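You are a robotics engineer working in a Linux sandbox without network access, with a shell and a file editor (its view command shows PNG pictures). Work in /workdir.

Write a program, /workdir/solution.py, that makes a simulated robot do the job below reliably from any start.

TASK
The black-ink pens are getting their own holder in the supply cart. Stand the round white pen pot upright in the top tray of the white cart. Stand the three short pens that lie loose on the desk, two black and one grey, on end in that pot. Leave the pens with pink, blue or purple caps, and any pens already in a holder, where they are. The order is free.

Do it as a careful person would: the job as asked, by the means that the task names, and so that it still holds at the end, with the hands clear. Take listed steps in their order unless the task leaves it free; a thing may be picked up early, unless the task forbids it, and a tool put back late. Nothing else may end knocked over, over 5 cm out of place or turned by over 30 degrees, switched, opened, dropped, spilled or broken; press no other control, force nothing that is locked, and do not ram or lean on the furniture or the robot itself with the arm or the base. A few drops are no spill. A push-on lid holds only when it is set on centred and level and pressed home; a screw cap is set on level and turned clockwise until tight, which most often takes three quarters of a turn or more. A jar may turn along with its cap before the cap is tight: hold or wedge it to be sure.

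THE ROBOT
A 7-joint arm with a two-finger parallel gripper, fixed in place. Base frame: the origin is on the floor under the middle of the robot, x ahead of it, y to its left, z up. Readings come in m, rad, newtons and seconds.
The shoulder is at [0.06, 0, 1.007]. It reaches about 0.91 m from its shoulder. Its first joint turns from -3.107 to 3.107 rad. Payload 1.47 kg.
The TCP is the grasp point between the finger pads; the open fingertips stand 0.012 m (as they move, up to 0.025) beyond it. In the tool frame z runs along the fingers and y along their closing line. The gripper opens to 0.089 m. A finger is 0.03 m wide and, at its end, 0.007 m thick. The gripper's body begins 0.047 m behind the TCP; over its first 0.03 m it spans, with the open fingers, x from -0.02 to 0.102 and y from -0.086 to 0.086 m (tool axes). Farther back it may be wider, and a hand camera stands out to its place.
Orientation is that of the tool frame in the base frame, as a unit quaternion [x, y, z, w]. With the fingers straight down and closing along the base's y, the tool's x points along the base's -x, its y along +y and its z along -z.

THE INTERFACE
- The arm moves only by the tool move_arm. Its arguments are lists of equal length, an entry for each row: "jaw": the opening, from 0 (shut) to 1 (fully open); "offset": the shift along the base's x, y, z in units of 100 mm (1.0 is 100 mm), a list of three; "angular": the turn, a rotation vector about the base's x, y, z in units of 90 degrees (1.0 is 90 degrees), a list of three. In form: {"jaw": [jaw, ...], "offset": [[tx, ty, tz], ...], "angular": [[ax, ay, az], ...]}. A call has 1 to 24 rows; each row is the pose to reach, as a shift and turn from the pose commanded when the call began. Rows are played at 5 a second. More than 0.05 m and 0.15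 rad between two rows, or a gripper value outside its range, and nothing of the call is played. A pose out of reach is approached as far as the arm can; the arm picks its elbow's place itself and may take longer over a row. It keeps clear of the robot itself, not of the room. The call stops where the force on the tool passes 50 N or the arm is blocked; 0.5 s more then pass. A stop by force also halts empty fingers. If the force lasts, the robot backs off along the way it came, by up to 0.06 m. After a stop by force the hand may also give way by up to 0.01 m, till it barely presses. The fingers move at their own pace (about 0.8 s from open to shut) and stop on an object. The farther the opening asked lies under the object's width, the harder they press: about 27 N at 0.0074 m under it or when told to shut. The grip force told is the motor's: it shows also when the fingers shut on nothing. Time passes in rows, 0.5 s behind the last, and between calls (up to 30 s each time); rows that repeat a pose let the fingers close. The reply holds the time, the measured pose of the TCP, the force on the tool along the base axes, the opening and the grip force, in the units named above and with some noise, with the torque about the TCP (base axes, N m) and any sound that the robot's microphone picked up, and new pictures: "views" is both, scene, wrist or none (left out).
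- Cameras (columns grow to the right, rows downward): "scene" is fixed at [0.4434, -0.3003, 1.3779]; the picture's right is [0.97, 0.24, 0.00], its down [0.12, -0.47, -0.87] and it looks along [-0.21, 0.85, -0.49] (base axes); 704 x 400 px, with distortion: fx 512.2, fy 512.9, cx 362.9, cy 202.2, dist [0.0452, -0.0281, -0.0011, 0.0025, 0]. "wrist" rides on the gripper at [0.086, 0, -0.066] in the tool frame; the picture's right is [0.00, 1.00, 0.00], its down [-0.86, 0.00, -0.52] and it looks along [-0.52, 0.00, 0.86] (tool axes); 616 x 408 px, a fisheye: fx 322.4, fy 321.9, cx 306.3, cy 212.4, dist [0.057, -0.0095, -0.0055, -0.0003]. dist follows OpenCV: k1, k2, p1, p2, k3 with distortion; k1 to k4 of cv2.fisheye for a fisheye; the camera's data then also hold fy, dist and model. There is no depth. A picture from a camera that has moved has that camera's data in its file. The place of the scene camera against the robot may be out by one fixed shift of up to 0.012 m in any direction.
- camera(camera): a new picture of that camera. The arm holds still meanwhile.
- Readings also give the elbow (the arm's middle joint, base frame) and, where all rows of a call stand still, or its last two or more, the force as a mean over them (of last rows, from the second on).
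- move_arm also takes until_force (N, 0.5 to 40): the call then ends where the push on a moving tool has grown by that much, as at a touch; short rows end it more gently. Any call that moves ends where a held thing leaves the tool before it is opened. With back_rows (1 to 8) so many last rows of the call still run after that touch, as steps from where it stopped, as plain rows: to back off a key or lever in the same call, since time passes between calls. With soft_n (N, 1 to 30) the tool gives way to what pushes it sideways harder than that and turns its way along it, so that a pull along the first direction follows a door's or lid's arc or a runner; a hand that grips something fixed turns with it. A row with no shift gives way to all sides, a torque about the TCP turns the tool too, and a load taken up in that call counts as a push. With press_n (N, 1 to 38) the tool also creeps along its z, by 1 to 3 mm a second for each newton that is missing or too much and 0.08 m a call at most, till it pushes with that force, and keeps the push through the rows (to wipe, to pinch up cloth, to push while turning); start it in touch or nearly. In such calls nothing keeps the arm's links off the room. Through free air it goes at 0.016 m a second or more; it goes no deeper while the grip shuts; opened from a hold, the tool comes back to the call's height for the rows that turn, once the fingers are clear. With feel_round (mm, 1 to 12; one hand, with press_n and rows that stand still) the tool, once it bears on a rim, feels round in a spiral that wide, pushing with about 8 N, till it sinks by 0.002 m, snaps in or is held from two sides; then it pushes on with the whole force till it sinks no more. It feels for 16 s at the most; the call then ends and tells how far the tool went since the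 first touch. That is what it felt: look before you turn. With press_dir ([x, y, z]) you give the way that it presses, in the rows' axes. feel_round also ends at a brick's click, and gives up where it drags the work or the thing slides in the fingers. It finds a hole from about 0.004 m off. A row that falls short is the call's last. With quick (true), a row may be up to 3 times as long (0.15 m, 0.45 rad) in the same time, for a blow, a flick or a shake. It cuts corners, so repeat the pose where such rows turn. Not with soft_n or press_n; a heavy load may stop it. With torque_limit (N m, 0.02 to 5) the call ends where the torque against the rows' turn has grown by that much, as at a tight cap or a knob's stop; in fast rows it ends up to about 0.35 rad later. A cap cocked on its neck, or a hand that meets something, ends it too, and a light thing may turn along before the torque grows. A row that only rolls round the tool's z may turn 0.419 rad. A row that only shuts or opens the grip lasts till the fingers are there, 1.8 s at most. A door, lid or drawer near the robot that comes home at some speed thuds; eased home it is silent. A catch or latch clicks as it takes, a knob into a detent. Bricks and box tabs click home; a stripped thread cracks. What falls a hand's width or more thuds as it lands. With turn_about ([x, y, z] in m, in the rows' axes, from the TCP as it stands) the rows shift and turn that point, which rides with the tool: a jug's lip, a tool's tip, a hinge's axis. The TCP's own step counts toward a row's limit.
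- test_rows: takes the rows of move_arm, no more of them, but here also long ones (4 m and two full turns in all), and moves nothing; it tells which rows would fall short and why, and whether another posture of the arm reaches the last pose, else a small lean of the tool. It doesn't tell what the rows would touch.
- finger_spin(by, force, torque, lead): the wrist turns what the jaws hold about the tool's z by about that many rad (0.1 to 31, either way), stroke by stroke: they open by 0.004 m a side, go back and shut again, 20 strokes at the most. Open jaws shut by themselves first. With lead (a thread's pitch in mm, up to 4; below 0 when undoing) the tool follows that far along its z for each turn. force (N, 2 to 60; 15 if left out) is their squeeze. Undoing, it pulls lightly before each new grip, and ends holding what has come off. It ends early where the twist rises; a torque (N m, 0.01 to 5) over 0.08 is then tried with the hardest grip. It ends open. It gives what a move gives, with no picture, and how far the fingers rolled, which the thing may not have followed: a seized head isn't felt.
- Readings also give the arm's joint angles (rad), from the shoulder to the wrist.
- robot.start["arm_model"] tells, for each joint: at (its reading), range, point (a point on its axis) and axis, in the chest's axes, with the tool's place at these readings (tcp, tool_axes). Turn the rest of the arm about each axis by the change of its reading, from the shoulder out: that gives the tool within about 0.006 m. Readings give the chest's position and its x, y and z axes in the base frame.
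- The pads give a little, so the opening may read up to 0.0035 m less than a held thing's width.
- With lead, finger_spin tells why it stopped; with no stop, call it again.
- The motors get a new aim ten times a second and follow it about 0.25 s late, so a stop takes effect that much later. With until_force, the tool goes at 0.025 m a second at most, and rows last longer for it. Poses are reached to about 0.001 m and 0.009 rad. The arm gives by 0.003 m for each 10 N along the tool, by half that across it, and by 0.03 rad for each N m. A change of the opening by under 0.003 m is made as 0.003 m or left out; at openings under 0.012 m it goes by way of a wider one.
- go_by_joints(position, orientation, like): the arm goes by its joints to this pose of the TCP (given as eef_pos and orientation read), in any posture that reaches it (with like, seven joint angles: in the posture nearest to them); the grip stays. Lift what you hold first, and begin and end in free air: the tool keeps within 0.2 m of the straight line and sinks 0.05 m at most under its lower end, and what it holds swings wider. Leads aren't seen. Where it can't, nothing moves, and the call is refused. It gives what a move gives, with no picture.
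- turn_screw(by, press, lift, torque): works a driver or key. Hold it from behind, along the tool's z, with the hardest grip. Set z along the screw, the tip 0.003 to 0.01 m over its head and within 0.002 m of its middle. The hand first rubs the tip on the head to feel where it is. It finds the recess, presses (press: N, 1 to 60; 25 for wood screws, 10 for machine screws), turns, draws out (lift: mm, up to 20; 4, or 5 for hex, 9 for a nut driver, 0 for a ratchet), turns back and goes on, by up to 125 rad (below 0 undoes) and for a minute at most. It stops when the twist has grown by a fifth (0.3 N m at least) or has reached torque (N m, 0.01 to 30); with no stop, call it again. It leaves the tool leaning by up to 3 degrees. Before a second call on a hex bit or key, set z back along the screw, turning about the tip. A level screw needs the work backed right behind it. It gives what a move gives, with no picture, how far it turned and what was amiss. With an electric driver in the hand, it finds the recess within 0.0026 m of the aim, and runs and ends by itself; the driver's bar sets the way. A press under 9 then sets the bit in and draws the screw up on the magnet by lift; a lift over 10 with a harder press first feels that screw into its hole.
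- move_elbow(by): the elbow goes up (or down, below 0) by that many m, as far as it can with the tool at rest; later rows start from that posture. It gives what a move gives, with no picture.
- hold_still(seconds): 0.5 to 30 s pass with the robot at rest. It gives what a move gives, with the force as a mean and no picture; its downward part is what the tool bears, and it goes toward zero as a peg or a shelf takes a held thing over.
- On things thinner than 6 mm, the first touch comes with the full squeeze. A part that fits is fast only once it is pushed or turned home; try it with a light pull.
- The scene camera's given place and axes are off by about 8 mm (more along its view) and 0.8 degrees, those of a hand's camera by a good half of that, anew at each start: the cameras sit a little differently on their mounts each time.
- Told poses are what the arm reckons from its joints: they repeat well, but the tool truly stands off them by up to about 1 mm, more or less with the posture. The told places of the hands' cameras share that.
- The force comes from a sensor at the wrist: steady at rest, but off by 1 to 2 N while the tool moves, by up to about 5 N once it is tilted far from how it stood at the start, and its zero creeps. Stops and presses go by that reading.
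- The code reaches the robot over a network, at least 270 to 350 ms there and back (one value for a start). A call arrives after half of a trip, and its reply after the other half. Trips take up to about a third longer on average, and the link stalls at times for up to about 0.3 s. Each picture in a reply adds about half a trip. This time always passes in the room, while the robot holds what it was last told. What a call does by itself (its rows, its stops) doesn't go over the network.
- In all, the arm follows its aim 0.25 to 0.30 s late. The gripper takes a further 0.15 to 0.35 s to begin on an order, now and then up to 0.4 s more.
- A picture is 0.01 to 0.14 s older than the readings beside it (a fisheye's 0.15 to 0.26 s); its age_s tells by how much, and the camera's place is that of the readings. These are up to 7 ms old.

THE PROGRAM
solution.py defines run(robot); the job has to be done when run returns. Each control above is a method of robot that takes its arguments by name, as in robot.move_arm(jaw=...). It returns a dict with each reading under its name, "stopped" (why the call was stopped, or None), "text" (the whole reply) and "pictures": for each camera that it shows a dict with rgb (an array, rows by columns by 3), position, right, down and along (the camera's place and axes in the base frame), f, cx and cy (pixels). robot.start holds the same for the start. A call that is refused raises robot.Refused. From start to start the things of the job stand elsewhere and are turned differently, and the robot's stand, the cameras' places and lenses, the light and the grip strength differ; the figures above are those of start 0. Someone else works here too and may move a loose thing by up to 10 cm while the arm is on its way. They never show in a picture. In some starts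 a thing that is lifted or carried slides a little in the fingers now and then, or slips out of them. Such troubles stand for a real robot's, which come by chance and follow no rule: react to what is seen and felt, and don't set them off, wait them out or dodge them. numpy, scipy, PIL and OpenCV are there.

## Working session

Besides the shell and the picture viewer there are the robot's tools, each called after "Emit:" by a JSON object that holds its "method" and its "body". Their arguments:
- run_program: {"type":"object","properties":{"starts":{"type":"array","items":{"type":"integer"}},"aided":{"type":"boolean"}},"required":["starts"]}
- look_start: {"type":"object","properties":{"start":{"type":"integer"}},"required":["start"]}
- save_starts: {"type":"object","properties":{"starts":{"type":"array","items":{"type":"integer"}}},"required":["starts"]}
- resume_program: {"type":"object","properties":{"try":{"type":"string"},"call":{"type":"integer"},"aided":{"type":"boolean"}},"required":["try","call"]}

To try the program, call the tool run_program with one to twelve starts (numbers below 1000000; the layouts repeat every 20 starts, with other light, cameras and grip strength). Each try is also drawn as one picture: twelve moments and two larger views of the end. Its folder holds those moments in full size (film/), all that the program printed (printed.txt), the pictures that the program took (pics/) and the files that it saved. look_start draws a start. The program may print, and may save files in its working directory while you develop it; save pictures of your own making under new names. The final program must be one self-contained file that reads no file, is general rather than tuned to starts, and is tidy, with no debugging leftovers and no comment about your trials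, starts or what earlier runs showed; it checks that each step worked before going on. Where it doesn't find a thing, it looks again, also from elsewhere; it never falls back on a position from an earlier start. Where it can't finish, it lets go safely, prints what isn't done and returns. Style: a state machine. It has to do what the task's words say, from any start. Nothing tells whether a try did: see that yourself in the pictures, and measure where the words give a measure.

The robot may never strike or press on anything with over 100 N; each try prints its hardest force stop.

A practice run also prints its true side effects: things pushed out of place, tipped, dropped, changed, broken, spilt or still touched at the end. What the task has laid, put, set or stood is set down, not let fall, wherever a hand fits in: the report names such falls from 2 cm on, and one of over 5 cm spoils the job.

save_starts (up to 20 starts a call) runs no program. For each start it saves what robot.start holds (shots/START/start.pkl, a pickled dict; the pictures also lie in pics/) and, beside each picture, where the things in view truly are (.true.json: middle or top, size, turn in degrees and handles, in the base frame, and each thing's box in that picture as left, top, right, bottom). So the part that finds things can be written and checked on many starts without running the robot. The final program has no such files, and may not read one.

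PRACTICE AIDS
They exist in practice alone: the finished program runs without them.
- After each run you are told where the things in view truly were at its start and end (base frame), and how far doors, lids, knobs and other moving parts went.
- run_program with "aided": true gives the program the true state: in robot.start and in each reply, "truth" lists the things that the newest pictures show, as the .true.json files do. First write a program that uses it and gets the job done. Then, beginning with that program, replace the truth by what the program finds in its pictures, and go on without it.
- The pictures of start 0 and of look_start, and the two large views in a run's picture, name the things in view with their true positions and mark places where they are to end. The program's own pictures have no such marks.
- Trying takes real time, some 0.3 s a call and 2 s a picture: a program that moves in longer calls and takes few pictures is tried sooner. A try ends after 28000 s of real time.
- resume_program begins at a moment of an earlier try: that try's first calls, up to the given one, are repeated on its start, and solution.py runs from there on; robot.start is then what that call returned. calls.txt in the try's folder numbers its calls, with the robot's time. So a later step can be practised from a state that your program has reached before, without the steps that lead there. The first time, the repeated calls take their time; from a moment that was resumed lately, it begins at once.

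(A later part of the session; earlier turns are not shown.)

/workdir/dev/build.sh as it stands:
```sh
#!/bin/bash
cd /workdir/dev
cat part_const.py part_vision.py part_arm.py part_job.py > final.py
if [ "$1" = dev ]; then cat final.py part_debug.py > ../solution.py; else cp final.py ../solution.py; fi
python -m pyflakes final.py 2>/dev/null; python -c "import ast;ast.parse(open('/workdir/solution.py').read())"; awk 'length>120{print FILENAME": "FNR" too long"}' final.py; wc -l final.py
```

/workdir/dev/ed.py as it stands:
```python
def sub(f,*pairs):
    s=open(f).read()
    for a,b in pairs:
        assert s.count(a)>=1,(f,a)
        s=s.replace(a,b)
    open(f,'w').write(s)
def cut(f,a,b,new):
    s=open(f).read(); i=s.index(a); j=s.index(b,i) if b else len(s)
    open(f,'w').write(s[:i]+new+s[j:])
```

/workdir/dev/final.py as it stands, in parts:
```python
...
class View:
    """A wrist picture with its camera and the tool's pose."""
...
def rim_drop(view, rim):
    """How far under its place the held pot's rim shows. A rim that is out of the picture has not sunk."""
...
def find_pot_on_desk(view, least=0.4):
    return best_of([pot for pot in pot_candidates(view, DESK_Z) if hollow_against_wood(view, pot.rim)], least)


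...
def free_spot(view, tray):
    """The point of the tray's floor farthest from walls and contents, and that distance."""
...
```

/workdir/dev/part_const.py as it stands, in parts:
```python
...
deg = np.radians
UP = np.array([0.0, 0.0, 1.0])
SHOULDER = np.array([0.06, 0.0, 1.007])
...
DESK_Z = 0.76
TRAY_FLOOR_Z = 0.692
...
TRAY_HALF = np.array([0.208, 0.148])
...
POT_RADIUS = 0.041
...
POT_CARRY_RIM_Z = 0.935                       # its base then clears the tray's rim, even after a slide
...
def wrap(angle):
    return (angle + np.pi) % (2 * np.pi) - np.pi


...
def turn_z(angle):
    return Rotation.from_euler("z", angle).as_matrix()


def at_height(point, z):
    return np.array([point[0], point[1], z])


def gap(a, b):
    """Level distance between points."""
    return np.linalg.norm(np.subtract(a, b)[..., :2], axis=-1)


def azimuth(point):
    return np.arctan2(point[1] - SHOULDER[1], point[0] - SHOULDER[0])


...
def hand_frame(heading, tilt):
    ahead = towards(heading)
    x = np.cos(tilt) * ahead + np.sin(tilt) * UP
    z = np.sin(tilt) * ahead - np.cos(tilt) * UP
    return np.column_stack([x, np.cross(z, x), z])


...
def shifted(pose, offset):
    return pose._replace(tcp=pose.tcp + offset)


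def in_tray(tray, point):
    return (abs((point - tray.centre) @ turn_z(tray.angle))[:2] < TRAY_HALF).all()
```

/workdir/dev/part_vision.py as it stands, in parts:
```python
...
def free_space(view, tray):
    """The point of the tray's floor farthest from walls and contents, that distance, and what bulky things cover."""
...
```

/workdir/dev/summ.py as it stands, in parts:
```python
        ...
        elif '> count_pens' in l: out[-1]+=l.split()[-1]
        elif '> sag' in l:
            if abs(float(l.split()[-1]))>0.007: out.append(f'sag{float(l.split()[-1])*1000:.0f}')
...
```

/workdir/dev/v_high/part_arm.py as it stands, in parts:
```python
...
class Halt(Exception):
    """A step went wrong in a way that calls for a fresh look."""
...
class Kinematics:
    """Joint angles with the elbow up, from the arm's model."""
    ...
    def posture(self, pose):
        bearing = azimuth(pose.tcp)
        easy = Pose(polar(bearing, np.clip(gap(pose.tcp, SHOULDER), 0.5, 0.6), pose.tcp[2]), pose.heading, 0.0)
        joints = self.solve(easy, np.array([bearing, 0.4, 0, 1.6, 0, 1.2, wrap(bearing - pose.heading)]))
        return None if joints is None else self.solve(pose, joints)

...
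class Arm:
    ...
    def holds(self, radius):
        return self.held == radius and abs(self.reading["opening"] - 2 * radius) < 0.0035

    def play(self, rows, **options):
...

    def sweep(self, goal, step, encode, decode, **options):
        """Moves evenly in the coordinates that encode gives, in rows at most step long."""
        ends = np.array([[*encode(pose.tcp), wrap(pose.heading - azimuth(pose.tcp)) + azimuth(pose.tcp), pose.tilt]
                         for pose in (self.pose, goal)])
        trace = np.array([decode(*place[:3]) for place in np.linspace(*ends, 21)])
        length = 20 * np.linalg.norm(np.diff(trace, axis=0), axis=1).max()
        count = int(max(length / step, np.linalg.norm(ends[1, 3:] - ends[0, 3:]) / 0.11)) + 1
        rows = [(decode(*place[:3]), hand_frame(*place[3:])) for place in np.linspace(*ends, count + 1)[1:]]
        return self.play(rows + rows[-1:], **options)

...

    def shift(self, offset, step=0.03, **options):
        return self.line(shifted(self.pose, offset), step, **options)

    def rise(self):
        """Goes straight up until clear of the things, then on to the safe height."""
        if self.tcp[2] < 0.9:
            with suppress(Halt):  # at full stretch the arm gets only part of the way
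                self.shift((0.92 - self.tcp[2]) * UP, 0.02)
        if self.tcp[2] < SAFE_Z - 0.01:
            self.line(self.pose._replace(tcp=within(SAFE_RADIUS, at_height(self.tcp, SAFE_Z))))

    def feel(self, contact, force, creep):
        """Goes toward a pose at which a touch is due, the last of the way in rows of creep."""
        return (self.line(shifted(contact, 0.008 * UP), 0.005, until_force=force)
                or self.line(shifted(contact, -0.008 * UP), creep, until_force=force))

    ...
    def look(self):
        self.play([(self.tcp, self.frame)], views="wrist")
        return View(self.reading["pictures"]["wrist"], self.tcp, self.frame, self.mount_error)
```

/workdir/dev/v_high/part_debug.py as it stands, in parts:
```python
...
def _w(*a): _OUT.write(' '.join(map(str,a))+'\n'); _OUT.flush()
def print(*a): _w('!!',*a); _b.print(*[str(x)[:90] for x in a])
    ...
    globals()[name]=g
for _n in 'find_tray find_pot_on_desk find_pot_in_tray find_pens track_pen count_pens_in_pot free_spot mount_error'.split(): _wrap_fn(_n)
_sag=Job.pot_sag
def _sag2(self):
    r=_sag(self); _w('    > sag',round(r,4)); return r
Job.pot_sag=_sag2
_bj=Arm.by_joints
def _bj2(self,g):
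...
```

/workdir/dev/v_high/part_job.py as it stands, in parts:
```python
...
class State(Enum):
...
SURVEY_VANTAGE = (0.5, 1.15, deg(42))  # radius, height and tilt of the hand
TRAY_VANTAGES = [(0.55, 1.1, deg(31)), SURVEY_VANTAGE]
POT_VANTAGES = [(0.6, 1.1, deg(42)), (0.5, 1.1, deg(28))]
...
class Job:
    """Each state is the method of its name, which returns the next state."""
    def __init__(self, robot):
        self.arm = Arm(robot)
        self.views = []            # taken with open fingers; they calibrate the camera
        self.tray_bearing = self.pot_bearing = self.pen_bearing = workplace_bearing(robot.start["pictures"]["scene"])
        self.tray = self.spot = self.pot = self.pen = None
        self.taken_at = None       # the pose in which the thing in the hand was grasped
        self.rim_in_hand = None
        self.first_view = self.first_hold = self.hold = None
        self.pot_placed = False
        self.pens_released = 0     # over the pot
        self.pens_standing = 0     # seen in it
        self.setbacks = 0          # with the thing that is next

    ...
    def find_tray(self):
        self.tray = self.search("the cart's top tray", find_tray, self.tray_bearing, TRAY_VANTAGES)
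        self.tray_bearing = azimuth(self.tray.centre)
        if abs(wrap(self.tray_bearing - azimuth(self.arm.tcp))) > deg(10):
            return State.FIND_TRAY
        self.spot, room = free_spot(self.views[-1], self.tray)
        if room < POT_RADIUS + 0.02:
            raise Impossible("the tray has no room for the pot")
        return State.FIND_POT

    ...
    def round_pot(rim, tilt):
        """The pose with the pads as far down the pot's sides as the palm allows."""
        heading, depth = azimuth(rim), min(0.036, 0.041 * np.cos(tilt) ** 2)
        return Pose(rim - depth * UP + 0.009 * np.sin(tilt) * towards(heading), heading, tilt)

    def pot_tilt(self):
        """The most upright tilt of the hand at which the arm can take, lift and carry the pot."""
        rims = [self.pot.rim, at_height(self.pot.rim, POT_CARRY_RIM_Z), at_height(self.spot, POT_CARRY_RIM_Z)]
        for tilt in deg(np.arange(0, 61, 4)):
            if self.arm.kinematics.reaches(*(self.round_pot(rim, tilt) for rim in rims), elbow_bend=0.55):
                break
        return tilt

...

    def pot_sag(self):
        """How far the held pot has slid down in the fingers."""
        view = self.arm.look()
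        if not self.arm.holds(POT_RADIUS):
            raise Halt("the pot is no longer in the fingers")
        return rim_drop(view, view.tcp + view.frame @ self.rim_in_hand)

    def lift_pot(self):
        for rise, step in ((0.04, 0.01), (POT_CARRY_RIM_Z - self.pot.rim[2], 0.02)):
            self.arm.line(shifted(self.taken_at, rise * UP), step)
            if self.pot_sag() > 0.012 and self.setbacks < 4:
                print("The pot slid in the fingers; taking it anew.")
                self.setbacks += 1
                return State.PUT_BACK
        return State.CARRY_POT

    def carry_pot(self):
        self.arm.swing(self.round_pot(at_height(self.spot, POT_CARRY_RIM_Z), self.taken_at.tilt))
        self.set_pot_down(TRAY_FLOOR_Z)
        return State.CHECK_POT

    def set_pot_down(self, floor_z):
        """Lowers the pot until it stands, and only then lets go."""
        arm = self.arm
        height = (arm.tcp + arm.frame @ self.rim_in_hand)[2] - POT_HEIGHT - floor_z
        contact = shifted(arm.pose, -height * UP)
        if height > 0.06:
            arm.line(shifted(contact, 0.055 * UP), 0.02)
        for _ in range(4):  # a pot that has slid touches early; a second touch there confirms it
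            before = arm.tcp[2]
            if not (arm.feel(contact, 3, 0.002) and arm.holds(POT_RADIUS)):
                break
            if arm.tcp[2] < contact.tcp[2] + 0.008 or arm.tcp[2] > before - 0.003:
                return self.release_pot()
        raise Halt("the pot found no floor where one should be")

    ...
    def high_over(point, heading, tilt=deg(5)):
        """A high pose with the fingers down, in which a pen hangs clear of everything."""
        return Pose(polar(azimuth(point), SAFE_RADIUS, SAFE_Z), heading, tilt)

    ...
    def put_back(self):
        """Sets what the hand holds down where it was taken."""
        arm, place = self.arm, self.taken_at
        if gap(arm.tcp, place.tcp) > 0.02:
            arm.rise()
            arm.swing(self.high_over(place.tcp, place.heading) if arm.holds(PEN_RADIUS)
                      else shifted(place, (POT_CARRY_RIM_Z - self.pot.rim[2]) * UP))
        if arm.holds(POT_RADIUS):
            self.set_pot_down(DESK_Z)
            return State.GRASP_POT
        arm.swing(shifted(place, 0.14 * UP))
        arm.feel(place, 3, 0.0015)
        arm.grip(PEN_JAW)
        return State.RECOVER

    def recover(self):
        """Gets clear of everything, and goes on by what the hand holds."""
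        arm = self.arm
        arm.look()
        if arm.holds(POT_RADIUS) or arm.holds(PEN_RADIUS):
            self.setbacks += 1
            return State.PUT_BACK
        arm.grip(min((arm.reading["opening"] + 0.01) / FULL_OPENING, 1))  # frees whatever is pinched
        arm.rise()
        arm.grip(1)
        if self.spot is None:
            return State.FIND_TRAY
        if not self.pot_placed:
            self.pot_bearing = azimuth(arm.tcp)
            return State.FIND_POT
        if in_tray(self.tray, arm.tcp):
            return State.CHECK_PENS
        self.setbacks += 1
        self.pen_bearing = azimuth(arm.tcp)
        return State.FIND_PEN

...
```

```bash
cd /workdir/dev; cat > /tmp/e.py <<'EOF'
from ed import *
cut('part_arm.py','    def sweep(','    def shift(','''    def sweep(self, goals, step, encode, decode, **options):
        """Moves through the goals, evenly in the coordinates that encode gives, in rows at most step long."""
        rows = []
        for leg in zip([self.pose, *goals], goals):
            ends = np.array([[*encode(tcp), wrap(heading - azimuth(tcp)) + azimuth(tcp), tilt]
                             for tcp, heading, tilt in leg])
            trace = np.array([decode(*place[:3]) for place in np.linspace(*ends, 21)])
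            length = 20 * np.linalg.norm(np.diff(trace, axis=0), axis=1).max()
            count = int(max(length / step, np.linalg.norm(ends[1, 3:] - ends[0, 3:]) / 0.11)) + 1
            rows += [(decode(*place[:3]), hand_frame(*place[3:])) for place in np.linspace(*ends, count + 1)[1:]]
        return self.play(rows + rows[-1:], **options)

    def lines(self, goals, step=0.03, **options):
        return self.sweep(goals, step, tuple, lambda *tcp: np.array(tcp), **options)

    def line(self, goal, step=0.03, **options):
        return self.lines([goal], step, **options)

    def swing(self, goal):
        """Goes round the shoulder."""
        self.sweep([goal], 0.035, lambda tcp: (azimuth(tcp), gap(tcp, SHOULDER), tcp[2]), polar)

''')
sub('part_const.py',
("""def in_tray(tray, point):
    return (abs((point - tray.centre) @ turn_z(tray.angle))[:2] < TRAY_HALF).all()
""","""def in_tray(tray, point):
    return (abs((point - tray.centre) @ turn_z(tray.angle))[:2] < TRAY_HALF).all()


def low_route(rim, tray, space):
    \"\"\"Where the carried pot's rim goes: up, then on the robot's side past what stands in the tray.\"\"\"
    axes = turn_z(tray.angle)
    axes *= np.sign([(rim - tray.centre) @ axes[:, 0], (SHOULDER - tray.centre) @ axes[:, 1], 1])
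    spot, contents = (space.spot - tray.centre) @ axes, (space.contents - tray.centre) @ axes
    lane = max([spot[1], *contents[contents[:, 0] > spot[0], 1] + POT_RADIUS + 0.015])
    corners = tray.centre + np.array([[TRAY_HALF[0] + 0.07, lane, 0], [spot[0], lane, 0]]) @ axes.T
    return [at_height(point, POT_CARRY_RIM_Z) for point in (rim, *corners, space.spot)]
"""))
sub('part_job.py',
("self.tray = self.spot = self.pot","self.tray = self.space = self.pot"),
("""        self.spot, room = free_spot(self.views[-1], self.tray)
        if room < POT_RADIUS + 0.02:""","""        self.space = free_space(self.views[-1], self.tray)
        if self.space.room < POT_RADIUS + 0.02:"""),
("""        rims = [self.pot.rim, at_height(self.pot.rim, POT_CARRY_RIM_Z), at_height(self.spot, POT_CARRY_RIM_Z)]
""","""        rims = [self.pot.rim, *low_route(self.pot.rim, self.tray, self.space)]
"""),
("self.spot is None","self.space is None"),
("self.spot","self.space.spot"))
cut('part_job.py','    def pot_sag(','    def set_pot_down(','''    def lift_pot(self):
        self.arm.shift((POT_CARRY_RIM_Z - self.pot.rim[2]) * UP, 0.012)
        view = self.arm.look()
        if not self.arm.holds(POT_RADIUS):
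            raise Halt("the pot is no longer in the fingers")
        if rim_drop(view, view.tcp + view.frame @ self.rim_in_hand) > 0.012 and self.setbacks < 4:
            print("The pot slid in the fingers; taking it anew.")
            self.setbacks += 1
            return State.PUT_BACK
        return State.CARRY_POT

    def carry_pot(self):
        route = low_route(self.pot.rim, self.tray, self.space)
        self.arm.lines([self.round_pot(rim, self.taken_at.tilt) for rim in route[1:]])
        self.set_pot_down(TRAY_FLOOR_Z)
        return State.CHECK_POT

''')
cut('part_job.py','        if gap(arm.tcp, place.tcp) > 0.02:\n            arm.rise()','        arm.feel(place, 3, 0.0015)','''        if gap(arm.tcp, place.tcp) > 0.02:
            arm.rise()
            tilt = place.tilt if arm.holds(POT_RADIUS) else deg(5)
            arm.swing(self.high_over(place.tcp, place.heading, tilt))
        if arm.holds(POT_RADIUS):
            arm.line(shifted(place, (POT_CARRY_RIM_Z - self.pot.rim[2]) * UP))
            self.set_pot_down(DESK_Z)
            return State.GRASP_POT
        arm.swing(shifted(place, 0.14 * UP))
''')
sub('part_debug.py',('free_spot mount_error','low_route rim_drop mount_error'),
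("""_sag=Job.pot_sag
def _sag2(self):
    r=_sag(self); _w('    > sag',round(r,4)); return r
Job.pot_sag=_sag2
""",""))
sub('summ.py',("'> sag' in l","'> rim_drop' in l"))
EOF
PYTHONPATH=. python /tmp/e.py; ./build.sh dev; cat > t18.py <<'EOF'
import pickle,glob,sys,numpy as np,cv2
from final import *
np.set_printoptions(precision=3,suppress=True,linewidth=200)
for d in sorted(glob.glob('/workdir/runs/019_*')+glob.glob('/workdir/runs/021_*')+glob.glob('/workdir/runs/009_*')+glob.glob('/workdir/runs/010_*')):
    L=pickle.load(open(d+'/log.pkl','rb'))
    V=lambda e: View(e['pic'],np.array(e['read']['eef_pos']),Rotation.from_quat(e['read']['orientation']).as_matrix(),L[-1]['err'])
    v=V([e for e in L if e['tag']=='find_tray'][-1])
    tray=find_tray(v)
    if not tray: continue
    j=Job.__new__(Job); j.tray=tray; j.space=free_space(v,tray)
    j.pot=find_pot_on_desk(V([e for e in L if e['tag']=='find_pot'][0])) or find_pot_on_desk(V([e for e in L if e['tag']=='grasp_pot'][0]))
    class A: kinematics=Kinematics(pickle.load(open('/workdir/shots/0/start.pkl','rb')))
    j.arm=A
    R=low_route(j.pot.rim,tray,j.space); t=j.pot_tilt()
    loc=[(p-tray.centre)@turn_z(tray.angle) for p in R]
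    print(d.split('/')[-1],'tilt',round(np.degrees(t)),'r',gap(j.pot.rim,SHOULDER).round(2),'lane',abs(loc[1][1]).round(3),'spot',loc[3][:2],'elbows',np.array([A.kinematics.posture(j.round_pot(p,t))[3] for p in [j.pot.rim]+R]), np.array([A.kinematics.posture(j.round_pot(p,t))[5] for p in R[1:]+[at_height(R[-1],0.79)]]))
EOF
python t18.py
```

```text
1019 final.py
009_start20 tilt 16 r 0.77 lane 0.068 spot [-0.065  0.   ] elbows [0.828 0.683 2.006 2.112 1.828] [0.594 0.565 0.649 0.329]
009_start21 tilt 12 r 0.75 lane 0.092 spot [-0.065 -0.002] elbows [0.962 0.844 2.2   2.332 1.992] [0.637 0.614 0.688 0.339]
009_start22 tilt 0 r 0.66 lane 0.068 spot [0.065 0.001] elbows [1.296 1.198 1.686 1.754 1.403] [1.037 1.015 1.138 0.834]
009_start23 tilt 8 r 0.73 lane 0.084 spot [0.056 0.   ] elbows [0.959 0.819 2.131 2.2   1.867] [0.742 0.728 0.813 0.477]
009_start24 tilt 20 r 0.78 lane 0.096 spot [-0.056 -0.   ] elbows [0.919 0.816 2.243 2.504 2.154] [0.437 0.397 0.459 0.091]
009_start30 tilt 4 r 0.72 lane 0.064 spot [-0.066 -0.   ] elbows [0.934 0.77  1.54  1.651 1.28 ] [1.007 0.968 1.105 0.81 ]
009_start36 tilt 0 r 0.69 lane 0.068 spot [-0.067 -0.002] elbows [0.998 0.854 1.408 1.577 1.157] [1.136 1.075 1.234 0.936]
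009_start38 tilt 0 r 0.64 lane 0.092 spot [0.062 0.   ] elbows [1.439 1.351 1.993 2.064 1.669] [0.946 0.929 1.043 0.721]
009_start39 tilt 0 r 0.51 lane 0.064 spot [-0.074 -0.002] elbows [2.079 2.005 1.55  1.849 1.542] [1.084 0.986 1.087 0.775]
010_start25 tilt 32 r 0.83 lane 0.068 spot [-0.069 -0.001] elbows [0.784 0.724 1.985 2.214 1.941] [ 0.23   0.157  0.245 -0.064]
010_start26 tilt 28 r 0.82 lane 0.068 spot [-0.065  0.   ] elbows [0.756 0.663 2.204 2.301 2.039] [ 0.256  0.232  0.305 -0.026]
010_start27 tilt 16 r 0.76 lane 0.064 spot [-0.072 -0.   ] elbows [0.93  0.812 1.824 1.908 1.606] [0.65  0.623 0.727 0.43 ]
010_start28 tilt 4 r 0.71 lane 0.068 spot [-0.069 -0.001] elbows [1.002 0.869 1.573 1.701 1.33 ] [0.995 0.951 1.086 0.789]
010_start29 tilt 8 r 0.73 lane 0.096 spot [-0.057  0.009] elbows [0.94  0.792 2.136 2.293 1.881] [0.741 0.712 0.809 0.471]
010_start31 tilt 28 r 0.82 lane 0.064 spot [-0.067 -0.002] elbows [0.718 0.612 1.91  2.132 1.868] [0.348 0.277 0.363 0.058]
010_start32 tilt 8 r 0.74 lane 0.064 spot [-0.069 -0.001] elbows [0.863 0.69  1.528 1.807 1.484] [0.928 0.832 0.945 0.645]
010_start33 tilt 0 r 0.67 lane 0.116 spot [ 0.07 -0.  ] elbows [1.243 1.14  2.258 2.323 1.893] [0.893 0.885 0.973 0.626]
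010_start34 tilt 8 r 0.73 lane 0.112 spot [0.067 0.001] elbows [0.983 0.857 2.405 2.43  2.042] [0.7   0.699 0.764 0.401]
010_start35 tilt 20 r 0.78 lane 0.064 spot [-0.069 -0.001] elbows [0.946 0.857 1.877 1.993 1.713] [0.541 0.504 0.598 0.299]
010_start38 tilt 0 r 0.64 lane 0.092 spot [0.056 0.   ] elbows [1.436 1.348 1.992 2.072 1.678] [0.946 0.927 1.04  0.717]
010_start39 tilt 0 r 0.51 lane 0.068 spot [-0.062  0.001] elbows [2.079 2.005 1.581 1.874 1.537] [1.073 0.978 1.089 0.777]
019_start40 tilt 16 r 0.77 lane 0.068 spot [-0.062  0.001] elbows [0.857 0.723 2.015 2.13  1.845] [0.591 0.56  0.643 0.321]
019_start41 tilt 12 r 0.74 lane 0.096 spot [-0.056 -0.   ] elbows [0.978 0.864 2.212 2.362 2.001] [0.635 0.61  0.686 0.335]
019_start42 tilt 0 r 0.66 lane 0.064 spot [0.065 0.001] elbows [1.312 1.216 1.708 1.753 1.427] [1.03  1.015 1.129 0.824]
019_start44 tilt 20 r 0.78 lane 0.096 spot [-0.056 -0.   ] elbows [0.919 0.817 2.245 2.506 2.156] [0.437 0.397 0.458 0.09 ]
019_start45 tilt 32 r 0.83 lane 0.064 spot [-0.069 -0.001] elbows [0.809 0.752 1.972 2.214 1.958] [ 0.234  0.157  0.239 -0.072]
019_start46 tilt 28 r 0.82 lane 0.064 spot [-0.062  0.   ] elbows [0.754 0.66  2.193 2.299 2.052] [ 0.259  0.232  0.301 -0.033]Traceback (most recent call last):
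  File "/workdir/dev/t18.py", line 14, in <module>
    R=low_route(j.pot.rim,tray,j.space); t=j.pot_tilt()
                ^^^^^^^^^
AttributeError: 'NoneType' object has no attribute 'rim'
```

```bash
cd /workdir/dev; python - <<'EOF'
from ed import *
sub('part_job.py',("TRAY_VANTAGES = [(0.55, 1.1, deg(31)), SURVEY_VANTAGE]","TRAY_VANTAGES = [(0.5, 1.1, deg(35)), (0.56, 1.12, deg(30))]"))
EOF
./build.sh dev; printf '\nJob.find_pen=lambda s: State.DONE\n' >> ../solution.py
```

```text
1019 final.py
```

Emit:
{"method": "run_program", "body": {"starts": [27,40,41,49,50,52,55,1008,31,14,11,12], "aided": true}}

```text
start 27: the program ran to its end; ended at 91 s after 37 calls; force stops 0; side effects: none; picture: runs/022_start27/film.png
truly, at the start (base frame, m): pen pot middle [0.448, 0.66, 0.809], turned 68.0 degrees; cart top tray top [0.0, 0.65, 0.692], turned 0.0 degrees; drawing pen middle [0.45, 0.412, 0.766], turned 0.0 degrees; drawing pen middle [0.53, 0.442, 0.766], turned 0.0 degrees; fineliner middle [0.6, 0.439, 0.765], turned 0.0 degrees
truly, at the end (base frame, m): pen pot middle [-0.068, 0.645, 0.741], turned 83.0 degrees; cart top tray top [0.0, 0.65, 0.692], turned 0.0 degrees; drawing pen middle [0.45, 0.412, 0.766], turned 0.0 degrees; drawing pen middle [0.53, 0.442, 0.766], turned 0.0 degrees; fineliner middle [0.6, 0.439, 0.765], turned 0.0 degrees; brush pen cap middle [0.056, 0.657, 0.855], turned -58.0 degrees; brush pen cap middle [0.056, 0.672, 0.855], turned -57.0 degrees; brush pen cap middle [0.056, 0.686, 0.855], turned -84.0 degrees; brush pen cap middle [0.071, 0.643, 0.855], turned -75.0 degrees; brush pen cap middle [0.071, 0.662, 0.855], turned 18.0 degrees; brush pen cap middle [0.056, 0.705, 0.855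], turned -104.0 degrees; brush pen middle [0.058, 0.659, 0.779], turned -58.0 degrees; brush pen cap middle [0.071, 0.676, 0.855], turned 0.0 degrees; brush pen middle [0.058, 0.673, 0.779], turned -57.0 degrees; brush pen cap middle [0.071, 0.691, 0.855], turned -125.0 degrees; brush pen cap middle [0.056, 0.72, 0.855], turned -125.0 degrees
LIFT_POT: stopped in row 8: the held thing left the tool; the commanded pose is now the me
The pot stands in the top tray with the three pens in it.

start 40: the program ran to its end; ended at 74 s after 30 calls; force stops 0; side effects: none; picture: runs/022_start40/film.png
truly, at the start (base frame, m): pen pot middle [0.491, 0.637, 0.809], turned -87.0 degrees; cart top tray top [0.0, 0.6, 0.692], turned 0.0 degrees; drawing pen middle [0.45, 0.362, 0.766], turned 0.0 degrees; drawing pen middle [0.53, 0.392, 0.766], turned 0.0 degrees; fineliner middle [0.6, 0.389, 0.765], turned 0.0 degrees; drawing pen cap middle [0.45, 0.418, 0.766], turned 0.0 degrees; drawing pen cap middle [0.53, 0.448, 0.766], turned 0.0 degrees; brush pen cap middle [0.178, 0.593, 0.855], turned 15.0 degrees; brush pen cap middle [0.193, 0.607, 0.855], turned 80.0 degrees; brush pen cap middle [0.164, 0.593, 0.855], turned -50.0 degrees; brush pen cap middle [0.178, 0.607, 0.855], turned -23.0 degrees; brush pen cap middle [0.193, 0.622, 0.855], turned -129.0 degrees; fineliner cap middle [0.6, 0.443, 0.766], turned 0.0 degrees; brush pen cap middle [0.149, 0.593, 0.855], turned 5.0 degrees; brush pen cap middle [0.164, 0.607, 0.855], turned 85.0 degrees; brush pen cap middle [0.135, 0.593, 0.855], turned -50.0 degrees
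truly, at the end (base frame, m): pen pot middle [-0.069, 0.601, 0.741], turned -52.0 degrees; cart top tray top [0.0, 0.6, 0.692], turned 0.0 degrees; drawing pen middle [0.45, 0.362, 0.766], turned 0.0 degrees; drawing pen middle [0.53, 0.392, 0.766], turned 0.0 degrees; fineliner middle [0.6, 0.389, 0.765], turned 0.0 degrees; brush pen cap middle [0.056, 0.607, 0.855], turned -58.0 degrees; brush pen cap middle [0.056, 0.622, 0.855], turned -57.0 degrees; brush pen cap middle [0.056, 0.636, 0.855], turned -84.0 degrees; brush pen cap middle [0.056, 0.655, 0.855], turned -104.0 degrees; brush pen cap middle [0.071, 0.593, 0.855], turned -75.0 degrees; brush pen cap middle [0.071, 0.612, 0.855], turned 18.0 degrees; brush pen cap middle [0.071, 0.626, 0.855], turned 0.0 degrees; brush pen cap middle [0.056, 0.67, 0.855], turned -125.0 degrees; brush pen cap middle [0.071, 0.641, 0.855], turned -125.0 degrees; brush pen middle [0.058, 0.609, 0.779], turned -58.0 degrees; brush pen cap middle [0.071, 0.655, 0.855], turned 84.0 degrees
The pot stands in the top tray with the three pens in it.

start 41: the program ran to its end; ended at 59 s after 24 calls; force stops 0; side effects: none; picture: runs/022_start41/film.png
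truly, at the start (base frame, m): pen pot middle [0.471, 0.623, 0.809], turned -83.0 degrees; cart top tray top [0.0, 0.55, 0.692], turned 0.0 degrees; drawing pen middle [0.45, 0.312, 0.766], turned 0.0 degrees; drawing pen middle [0.53, 0.342, 0.766], turned 0.0 degrees; fineliner middle [0.6, 0.339, 0.765], turned 0.0 degrees; brush pen cap middle [0.178, 0.543, 0.855], turned 15.0 degrees; brush pen cap middle [0.164, 0.543, 0.855], turned -50.0 degrees; brush pen cap middle [0.149, 0.543, 0.855], turned 5.0 degrees; brush pen cap middle [0.135, 0.543, 0.855], turned -50.0 degrees; brush pen cap middle [0.193, 0.557, 0.855], turned 80.0 degrees; brush pen cap middle [0.178, 0.557, 0.855], turned -23.0 degrees; brush pen cap middle [0.164, 0.557, 0.855], turned 85.0 degrees; brush pen cap middle [0.115, 0.543, 0.855], turned 5.0 degrees; brush pen cap middle [0.135, 0.557, 0.855], turned -70.0 degrees; brush pen cap middle [0.149, 0.562, 0.855], turned -72.0 degrees; brush pen cap middle [0.193, 0.572, 0.855], turned -129.0 degrees
truly, at the end (base frame, m): pen pot middle [-0.064, 0.546, 0.741], turned -32.0 degrees; cart top tray top [0.0, 0.55, 0.692], turned 0.0 degrees; drawing pen middle [0.45, 0.312, 0.766], turned 0.0 degrees; drawing pen middle [0.53, 0.342, 0.766], turned 0.0 degrees; fineliner middle [0.6, 0.339, 0.765], turned 0.0 degrees; brush pen cap middle [0.056, 0.557, 0.855], turned -58.0 degrees; brush pen cap middle [0.056, 0.572, 0.855], turned -57.0 degrees; brush pen cap middle [0.056, 0.586, 0.855], turned -84.0 degrees; brush pen cap middle [0.071, 0.543, 0.855], turned -75.0 degrees; brush pen cap middle [0.071, 0.562, 0.855], turned 18.0 degrees; brush pen cap middle [0.056, 0.605, 0.855], turned -104.0 degrees; brush pen cap middle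 [0.071, 0.576, 0.855], turned 0.0 degrees; brush pen middle [0.058, 0.559, 0.779], turned -58.0 degrees; brush pen middle [0.058, 0.573, 0.779], turned -57.0 degrees; brush pen cap middle [0.071, 0.591, 0.855], turned -125.0 degrees; brush pen cap middle [0.056, 0.62, 0.855], turned -125.0 degrees
The pot stands in the top tray with the three pens in it.

start 49: the program ran to its end; ended at 65 s after 25 calls; force stops 0; side effects: none; picture: runs/022_start49/film.png
truly, at the start (base frame, m): pen pot middle [0.57, 0.526, 0.809], turned 66.0 degrees; cart top tray top [0.0, 0.55, 0.692], turned 0.0 degrees; drawing pen middle [0.45, 0.312, 0.766], turned 0.0 degrees; drawing pen middle [0.53, 0.342, 0.766], turned 0.0 degrees; fineliner middle [0.6, 0.339, 0.765], turned 0.0 degrees; brush pen cap middle [0.178, 0.543, 0.855], turned 15.0 degrees; brush pen cap middle [0.193, 0.557, 0.855], turned 80.0 degrees; brush pen cap middle [0.164, 0.543, 0.855], turned -50.0 degrees; brush pen cap middle [0.178, 0.557, 0.855], turned -23.0 degrees; brush pen cap middle [0.193, 0.572, 0.855], turned -129.0 degrees; brush pen cap middle [0.149, 0.543, 0.855], turned 5.0 degrees; brush pen cap middle [0.164, 0.557, 0.855], turned 85.0 degrees; brush pen cap middle [0.178, 0.576, 0.855], turned -160.0 degrees; brush pen cap middle [0.193, 0.586, 0.855], turned 39.0 degrees; brush pen cap middle [0.135, 0.543, 0.855], turned -50.0 degrees; brush pen cap middle [0.164, 0.572, 0.855], turned 5.0 degrees
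truly, at the end (base frame, m): pen pot middle [-0.067, 0.552, 0.741], turned 123.0 degrees; cart top tray top [0.0, 0.55, 0.692], turned 0.0 degrees; drawing pen middle [0.45, 0.312, 0.766], turned 0.0 degrees; drawing pen middle [0.53, 0.342, 0.766], turned 0.0 degrees; fineliner middle [0.6, 0.339, 0.765], turned 0.0 degrees; brush pen cap middle [0.056, 0.557, 0.855], turned -58.0 degrees; brush pen cap middle [0.056, 0.572, 0.855], turned -57.0 degrees; brush pen cap middle [0.056, 0.586, 0.855], turned -84.0 degrees; brush pen cap middle [0.056, 0.605, 0.855], turned -104.0 degrees; brush pen cap middle [0.071, 0.543, 0.855], turned -75.0 degrees; brush pen cap middle [0.071, 0.562, 0.855], turned 18.0 degrees; brush pen cap middle [0.071, 0.576, 0.855], turned 0.0 degrees; brush pen middle [0.058, 0.559, 0.779], turned -58.0 degrees; brush pen middle [0.058, 0.573, 0.779], turned -57.0 degrees; brush pen cap middle [0.056, 0.62, 0.855], turned -125.0 degrees; brush pen cap middle [0.071, 0.591, 0.855], turned -125.0 degrees
The pot stands in the top tray with the three pens in it.

start 50: the program ran to its end; ended at 61 s after 26 calls; force stops 0; side effects: none; picture: runs/022_start50/film.png
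truly, at the start (base frame, m): pen pot middle [0.399, 0.628, 0.809], turned 166.0 degrees; cart top tray top [0.0, 0.65, 0.692], turned 0.0 degrees; drawing pen middle [0.45, 0.412, 0.766], turned 0.0 degrees; drawing pen middle [0.53, 0.442, 0.766], turned 0.0 degrees; fineliner middle [0.6, 0.439, 0.765], turned 0.0 degrees; brush pen cap middle [0.115, 0.643, 0.855], turned 5.0 degrees; brush pen cap middle [0.135, 0.643, 0.855], turned -50.0 degrees; brush pen cap middle [0.1, 0.643, 0.855], turned -35.0 degrees; brush pen cap middle [0.149, 0.643, 0.855], turned 5.0 degrees; brush pen cap middle [0.086, 0.643, 0.855], turned -105.0 degrees; brush pen cap middle [0.164, 0.643, 0.855], turned -50.0 degrees; brush pen cap middle [0.071, 0.643, 0.855], turned -75.0 degrees; brush pen cap middle [0.178, 0.643, 0.855], turned 15.0 degrees; brush pen cap middle [0.12, 0.657, 0.855], turned -46.0 degrees; brush pen cap middle [0.135, 0.657, 0.855], turned -70.0 degrees; brush pen cap middle [0.105, 0.657, 0.855], turned -160.0 degrees
truly, at the end (base frame, m): pen pot middle [-0.071, 0.645, 0.741], turned -152.0 degrees; cart top tray top [0.0, 0.65, 0.692], turned 0.0 degrees; drawing pen middle [0.45, 0.412, 0.766], turned 0.0 degrees; drawing pen middle [0.53, 0.442, 0.766], turned 0.0 degrees; fineliner middle [0.6, 0.439, 0.765], turned 0.0 degrees; brush pen cap middle [0.056, 0.657, 0.855], turned -58.0 degrees; brush pen cap middle [0.056, 0.672, 0.855], turned -57.0 degrees; brush pen cap middle [0.056, 0.686, 0.855], turned -84.0 degrees; brush pen cap middle [0.056, 0.705, 0.855], turned -104.0 degrees; brush pen cap middle [0.071, 0.643, 0.855], turned -75.0 degrees; brush pen cap middle [0.071, 0.662, 0.855], turned 18.0 degrees; brush pen cap middle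 [0.071, 0.676, 0.855], turned 0.0 degrees; brush pen middle [0.058, 0.659, 0.779], turned -58.0 degrees; brush pen cap middle [0.056, 0.72, 0.855], turned -125.0 degrees; brush pen cap middle [0.071, 0.691, 0.855], turned -125.0 degrees; brush pen middle [0.058, 0.673, 0.779], turned -57.0 degrees
The pot stands in the top tray with the three pens in it.

start 52: the program ran to its end; ended at 58 s after 24 calls; force stops 0; side effects: none; picture: runs/022_start52/film.png
truly, at the start (base frame, m): pen pot middle [0.481, 0.608, 0.809], turned -34.0 degrees; cart top tray top [0.05, 0.65, 0.692], turned 0.0 degrees; drawing pen middle [0.5, 0.412, 0.766], turned 0.0 degrees; drawing pen middle [0.58, 0.442, 0.766], turned 0.0 degrees; fineliner middle [0.65, 0.439, 0.765], turned 0.0 degrees
truly, at the end (base frame, m): pen pot middle [-0.022, 0.646, 0.741], turned 7.0 degrees; cart top tray top [0.05, 0.65, 0.692], turned 0.0 degrees; drawing pen middle [0.5, 0.412, 0.766], turned 0.0 degrees; drawing pen middle [0.58, 0.442, 0.766], turned 0.0 degrees; fineliner middle [0.65, 0.439, 0.765], turned 0.0 degrees; brush pen cap middle [0.106, 0.657, 0.855], turned -58.0 degrees; brush pen cap middle [0.106, 0.672, 0.855], turned -57.0 degrees; brush pen cap middle [0.106, 0.686, 0.855], turned -84.0 degrees; brush pen cap middle [0.121, 0.643, 0.855], turned -75.0 degrees; brush pen cap middle [0.106, 0.705, 0.855], turned -104.0 degrees; brush pen cap middle [0.121, 0.662, 0.855], turned 18.0 degrees; brush pen middle [0.108, 0.659, 0.779], turned -58.0 degrees; brush pen cap middle [0.121, 0.676, 0.855], turned 0.0 degrees; brush pen middle [0.108, 0.673, 0.779], turned -57.0 degrees; brush pen cap middle [0.106, 0.72, 0.855], turned -125.0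 degrees; brush pen cap middle [0.121, 0.691, 0.855], turned -125.0 degrees
The pot stands in the top tray with the three pens in it.

start 55: the program ran to its end; ended at 67 s after 27 calls; force stops 0; side effects: none; picture: runs/022_start55/film.png
truly, at the start (base frame, m): pen pot middle [0.561, 0.595, 0.809], turned 160.0 degrees; cart top tray top [0.0, 0.65, 0.692], turned 0.0 degrees; drawing pen middle [0.45, 0.412, 0.766], turned 0.0 degrees; drawing pen middle [0.53, 0.442, 0.766], turned 0.0 degrees; fineliner middle [0.6, 0.439, 0.765], turned 0.0 degrees
truly, at the end (base frame, m): pen pot middle [-0.067, 0.643, 0.741], turned -156.0 degrees; drawing pen middle [0.45, 0.412, 0.766], turned 0.0 degrees; drawing pen middle [0.53, 0.442, 0.766], turned 0.0 degrees; fineliner middle [0.6, 0.439, 0.765], turned 0.0 degrees; brush pen cap middle [0.056, 0.657, 0.855], turned -58.0 degrees; brush pen cap middle [0.056, 0.672, 0.855], turned -57.0 degrees; brush pen cap middle [0.071, 0.643, 0.855], turned -75.0 degrees; brush pen cap middle [0.056, 0.686, 0.855], turned -84.0 degrees; brush pen cap middle [0.071, 0.662, 0.855], turned 18.0 degrees; brush pen middle [0.058, 0.659, 0.779], turned -58.0 degrees; brush pen cap middle [0.071, 0.676, 0.855], turned 0.0 degrees; brush pen cap middle [0.086, 0.643, 0.855], turned -105.0 degrees; brush pen cap middle [0.056, 0.705, 0.855], turned -104.0 degrees; brush pen middle [0.058, 0.673, 0.779], turned -57.0 degrees; brush pen middle [0.073, 0.644, 0.779], turned -75.0 degrees; brush pen cap middle [0.071, 0.691, 0.855], turned -125.0 degrees
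The pot stands in the top tray with the three pens in it.

start 1008: the program ran to its end; ended at 97 s after 41 calls; force stops 0; side effects: none; picture: runs/022_start1008/film.png
truly, at the start (base frame, m): pen pot middle [0.427, 0.611, 0.809], turned 98.0 degrees; cart top tray top [0.0, 0.65, 0.692], turned 0.0 degrees; drawing pen middle [0.45, 0.412, 0.766], turned 0.0 degrees; drawing pen middle [0.53, 0.442, 0.766], turned 0.0 degrees; fineliner middle [0.6, 0.439, 0.765], turned 0.0 degrees; brush pen cap middle [0.071, 0.643, 0.855], turned -75.0 degrees; brush pen cap middle [0.086, 0.643, 0.855], turned -105.0 degrees; brush pen cap middle [0.056, 0.657, 0.855], turned -58.0 degrees; brush pen cap middle [0.1, 0.643, 0.855], turned -35.0 degrees; brush pen cap middle [0.071, 0.662, 0.855], turned 18.0 degrees; brush pen cap middle [0.091, 0.657, 0.855], turned -9.0 degrees; brush pen cap middle [0.115, 0.643, 0.855], turned 5.0 degrees; brush pen cap middle [0.056, 0.672, 0.855], turned -57.0 degrees; brush pen cap middle [0.105, 0.657, 0.855], turned -160.0 degrees; brush pen cap middle [0.071, 0.676, 0.855], turned 0.0 degrees; brush pen cap middle [0.086, 0.672, 0.855], turned -37.0 degrees
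truly, at the end (base frame, m): pen pot middle [-0.071, 0.641, 0.741], turned 152.0 degrees; cart top tray top [0.0, 0.65, 0.692], turned 0.0 degrees; drawing pen middle [0.45, 0.412, 0.766], turned 0.0 degrees; drawing pen middle [0.53, 0.442, 0.766], turned 0.0 degrees; fineliner middle [0.6, 0.439, 0.765], turned 0.0 degrees; brush pen cap middle [0.056, 0.657, 0.855], turned -58.0 degrees; brush pen cap middle [0.056, 0.672, 0.855], turned -57.0 degrees; brush pen cap middle [0.056, 0.686, 0.855], turned -84.0 degrees; brush pen cap middle [0.071, 0.643, 0.855], turned -75.0 degrees; brush pen cap middle [0.071, 0.662, 0.855], turned 18.0 degrees; brush pen cap middle [0.056, 0.705, 0.855], turned -104.0 degrees; brush pen middle [0.058, 0.659, 0.779], turned -58.0 degrees; brush pen cap middle [0.071, 0.676, 0.855], turned 0.0 degrees; brush pen middle [0.058, 0.673, 0.779], turned -57.0 degrees; brush pen cap middle [0.071, 0.691, 0.855], turned -125.0 degrees; brush pen cap middle [0.056, 0.72, 0.855], turned -125.0 degrees
CARRY_POT: stopped in row 5: the held thing left the tool; the commanded pose is now the m
The pot stands in the top tray with the three pens in it.

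start 31: the program ran to its end; ended at 88 s after 36 calls; force stops 0; side effects: none; picture: runs/022_start31/film.png
truly, at the start (base frame, m): pen pot middle [0.572, 0.635, 0.809], turned -142.0 degrees; cart top tray top [0.05, 0.65, 0.692], turned 0.0 degrees; drawing pen middle [0.5, 0.412, 0.766], turned 0.0 degrees; drawing pen middle [0.58, 0.442, 0.766], turned 0.0 degrees; fineliner middle [0.65, 0.439, 0.765], turned 0.0 degrees
truly, at the end (base frame, m): pen pot middle [-0.019, 0.648, 0.741], turned -91.0 degrees; cart top tray top [0.05, 0.65, 0.692], turned 0.0 degrees; drawing pen middle [0.5, 0.412, 0.766], turned 0.0 degrees; drawing pen middle [0.58, 0.442, 0.766], turned 0.0 degrees; fineliner middle [0.65, 0.439, 0.765], turned 0.0 degrees; brush pen cap middle [0.106, 0.657, 0.855], turned -58.0 degrees; brush pen cap middle [0.106, 0.672, 0.855], turned -57.0 degrees; brush pen cap middle [0.106, 0.686, 0.855], turned -84.0 degrees; brush pen cap middle [0.121, 0.643, 0.855], turned -75.0 degrees; brush pen cap middle [0.121, 0.662, 0.855], turned 18.0 degrees; brush pen middle [0.108, 0.659, 0.779], turned -58.0 degrees; brush pen cap middle [0.106, 0.705, 0.855], turned -104.0 degrees; brush pen cap middle [0.121, 0.676, 0.855], turned 0.0 degrees; brush pen middle [0.108, 0.673, 0.779], turned -57.0 degrees; brush pen cap middle [0.121, 0.691, 0.855], turned -125.0 degrees; brush pen middle [0.108, 0.687, 0.779], turned -84.0 degrees
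LIFT_POT: stopped in row 8: the held thing left the tool; the commanded pose is now the me
The pot stands in the top tray with the three pens in it.

start 14: the program ran to its end; ended at 62 s after 25 calls; force stops 0; side effects: none; picture: runs/022_start14/film.png
truly, at the start (base frame, m): pen pot middle [0.785, 0.074, 0.809], turned 135.0 degrees; cart top tray top [0.353, 0.424, 0.692], turned -45.0 degrees; drawing pen middle [0.503, -0.062, 0.766], turned -45.0 degrees; drawing pen middle [0.581, -0.097, 0.766], turned -45.0 degrees; fineliner middle [0.629, -0.149, 0.765], turned -45.0 degrees; brush pen cap middle [0.454, 0.314, 0.855], turned -40.0 degrees; brush pen cap middle [0.443, 0.324, 0.855], turned -95.0 degrees; brush pen cap middle [0.464, 0.303, 0.855], turned -95.0 degrees; brush pen cap middle [0.429, 0.338, 0.855], turned -40.0 degrees; brush pen cap middle [0.474, 0.293, 0.855], turned -30.0 degrees; brush pen cap middle [0.419, 0.348, 0.855], turned -80.0 degrees; brush pen cap middle [0.409, 0.359, 0.855], turned -150.0 degrees; brush pen cap middle [0.454, 0.334, 0.855], turned -115.0 degrees; brush pen cap middle [0.474, 0.314, 0.855], turned 40.0 degrees; brush pen cap middle [0.443, 0.345, 0.855], turned -91.0 degrees; brush pen cap middle [0.485, 0.303, 0.855], turned -68.0 degrees
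truly, at the end (base frame, m): pen pot middle [0.305, 0.476, 0.741], turned -168.0 degrees; drawing pen middle [0.503, -0.062, 0.766], turned -45.0 degrees; drawing pen middle [0.581, -0.097, 0.766], turned -45.0 degrees; fineliner middle [0.629, -0.149, 0.765], turned -45.0 degrees; brush pen cap middle [0.398, 0.39, 0.855], turned -103.0 degrees; brush pen cap middle [0.408, 0.4, 0.855], turned -102.0 degrees; brush pen cap middle [0.419, 0.41, 0.855], turned -129.0 degrees; brush pen cap middle [0.432, 0.424, 0.855], turned -149.0 degrees; brush pen cap middle [0.398, 0.369, 0.855], turned -120.0 degrees; brush pen cap middle [0.412, 0.383, 0.855], turned -27.0 degrees; brush pen cap middle [0.422, 0.393, 0.855], turned -45.0 degrees; brush pen middle [0.4, 0.39, 0.779], turned -103.0 degrees; brush pen middle [0.411, 0.4, 0.779], turned -102.0 degrees; brush pen cap middle [0.442, 0.434, 0.855], turned -170.0 degrees; brush pen cap middle [0.432, 0.403, 0.855], turned -170.0 degrees; brush pen middle [0.421, 0.41, 0.779], turned -129.0 degrees
The pot stands in the top tray with the three pens in it.

start 11: the program ran to its end; ended at 62 s after 24 calls; force stops 0; side effects: none; picture: runs/022_start11/film.png
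truly, at the start (base frame, m): pen pot middle [0.572, 0.635, 0.809], turned -142.0 degrees; cart top tray top [0.05, 0.65, 0.692], turned 0.0 degrees; drawing pen middle [0.5, 0.412, 0.766], turned 0.0 degrees; drawing pen middle [0.58, 0.442, 0.766], turned 0.0 degrees; fineliner middle [0.65, 0.439, 0.765], turned 0.0 degrees; brush pen cap middle [0.121, 0.643, 0.855], turned -75.0 degrees; brush pen cap middle [0.136, 0.643, 0.855], turned -105.0 degrees; brush pen cap middle [0.15, 0.643, 0.855], turned -35.0 degrees; brush pen cap middle [0.165, 0.643, 0.855], turned 5.0 degrees; brush pen cap middle [0.185, 0.643, 0.855], turned -50.0 degrees; brush pen cap middle [0.199, 0.643, 0.855], turned 5.0 degrees; brush pen cap middle [0.106, 0.657, 0.855], turned -58.0 degrees; brush pen cap middle [0.141, 0.657, 0.855], turned -9.0 degrees; brush pen cap middle [0.155, 0.657, 0.855], turned -160.0 degrees; brush pen cap middle [0.214, 0.643, 0.855], turned -50.0 degrees; brush pen cap middle [0.121, 0.662, 0.855], turned 18.0 degrees
truly, at the end (base frame, m): pen pot middle [-0.017, 0.646, 0.741], turned -85.0 degrees; cart top tray top [0.05, 0.65, 0.692], turned 0.0 degrees; drawing pen middle [0.5, 0.412, 0.766], turned 0.0 degrees; drawing pen middle [0.58, 0.442, 0.766], turned 0.0 degrees; fineliner middle [0.65, 0.439, 0.765], turned 0.0 degrees; brush pen cap middle [0.106, 0.657, 0.855], turned -58.0 degrees; brush pen cap middle [0.106, 0.672, 0.855], turned -57.0 degrees; brush pen cap middle [0.106, 0.686, 0.855], turned -84.0 degrees; brush pen cap middle [0.121, 0.643, 0.855], turned -75.0 degrees; brush pen cap middle [0.121, 0.662, 0.855], turned 18.0 degrees; brush pen cap middle [0.121, 0.676, 0.855], turned 0.0 degrees; brush pen cap middle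 [0.106, 0.705, 0.855], turned -104.0 degrees; brush pen middle [0.108, 0.659, 0.779], turned -58.0 degrees; brush pen cap middle [0.136, 0.643, 0.855], turned -105.0 degrees; brush pen cap middle [0.121, 0.691, 0.855], turned -125.0 degrees; brush pen middle [0.108, 0.673, 0.779], turned -57.0 degrees
The pot stands in the top tray with the three pens in it.

start 12: the program ran to its end; ended at 83 s after 37 calls; force stops 0; side effects: none; picture: runs/022_start12/film.png
truly, at the start (base frame, m): pen pot middle [0.481, 0.608, 0.809], turned -34.0 degrees; cart top tray top [0.05, 0.65, 0.692], turned 0.0 degrees; drawing pen middle [0.5, 0.412, 0.766], turned 0.0 degrees; drawing pen middle [0.58, 0.442, 0.766], turned 0.0 degrees; fineliner middle [0.65, 0.439, 0.765], turned 0.0 degrees
truly, at the end (base frame, m): pen pot middle [-0.027, 0.649, 0.741], turned 21.0 degrees; cart top tray top [0.05, 0.65, 0.692], turned 0.0 degrees; drawing pen middle [0.5, 0.412, 0.766], turned 0.0 degrees; drawing pen middle [0.58, 0.442, 0.766], turned 0.0 degrees; fineliner middle [0.65, 0.439, 0.765], turned 0.0 degrees; brush pen cap middle [0.106, 0.657, 0.855], turned -58.0 degrees; brush pen cap middle [0.106, 0.672, 0.855], turned -57.0 degrees; brush pen cap middle [0.106, 0.686, 0.855], turned -84.0 degrees; brush pen cap middle [0.106, 0.705, 0.855], turned -104.0 degrees; brush pen cap middle [0.121, 0.643, 0.855], turned -75.0 degrees; brush pen cap middle [0.121, 0.662, 0.855], turned 18.0 degrees; brush pen cap middle [0.121, 0.676, 0.855], turned 0.0 degrees; brush pen middle [0.108, 0.659, 0.779], turned -58.0 degrees; brush pen middle [0.108, 0.673, 0.779], turned -57.0 degrees; brush pen cap middle [0.106, 0.72, 0.855], turned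 -125.0 degrees; brush pen cap middle [0.121, 0.691, 0.855], turned -125.0 degrees
The pot slid in the fingers; taking it anew.
The pot stands in the top tray with the three pens in it.
```

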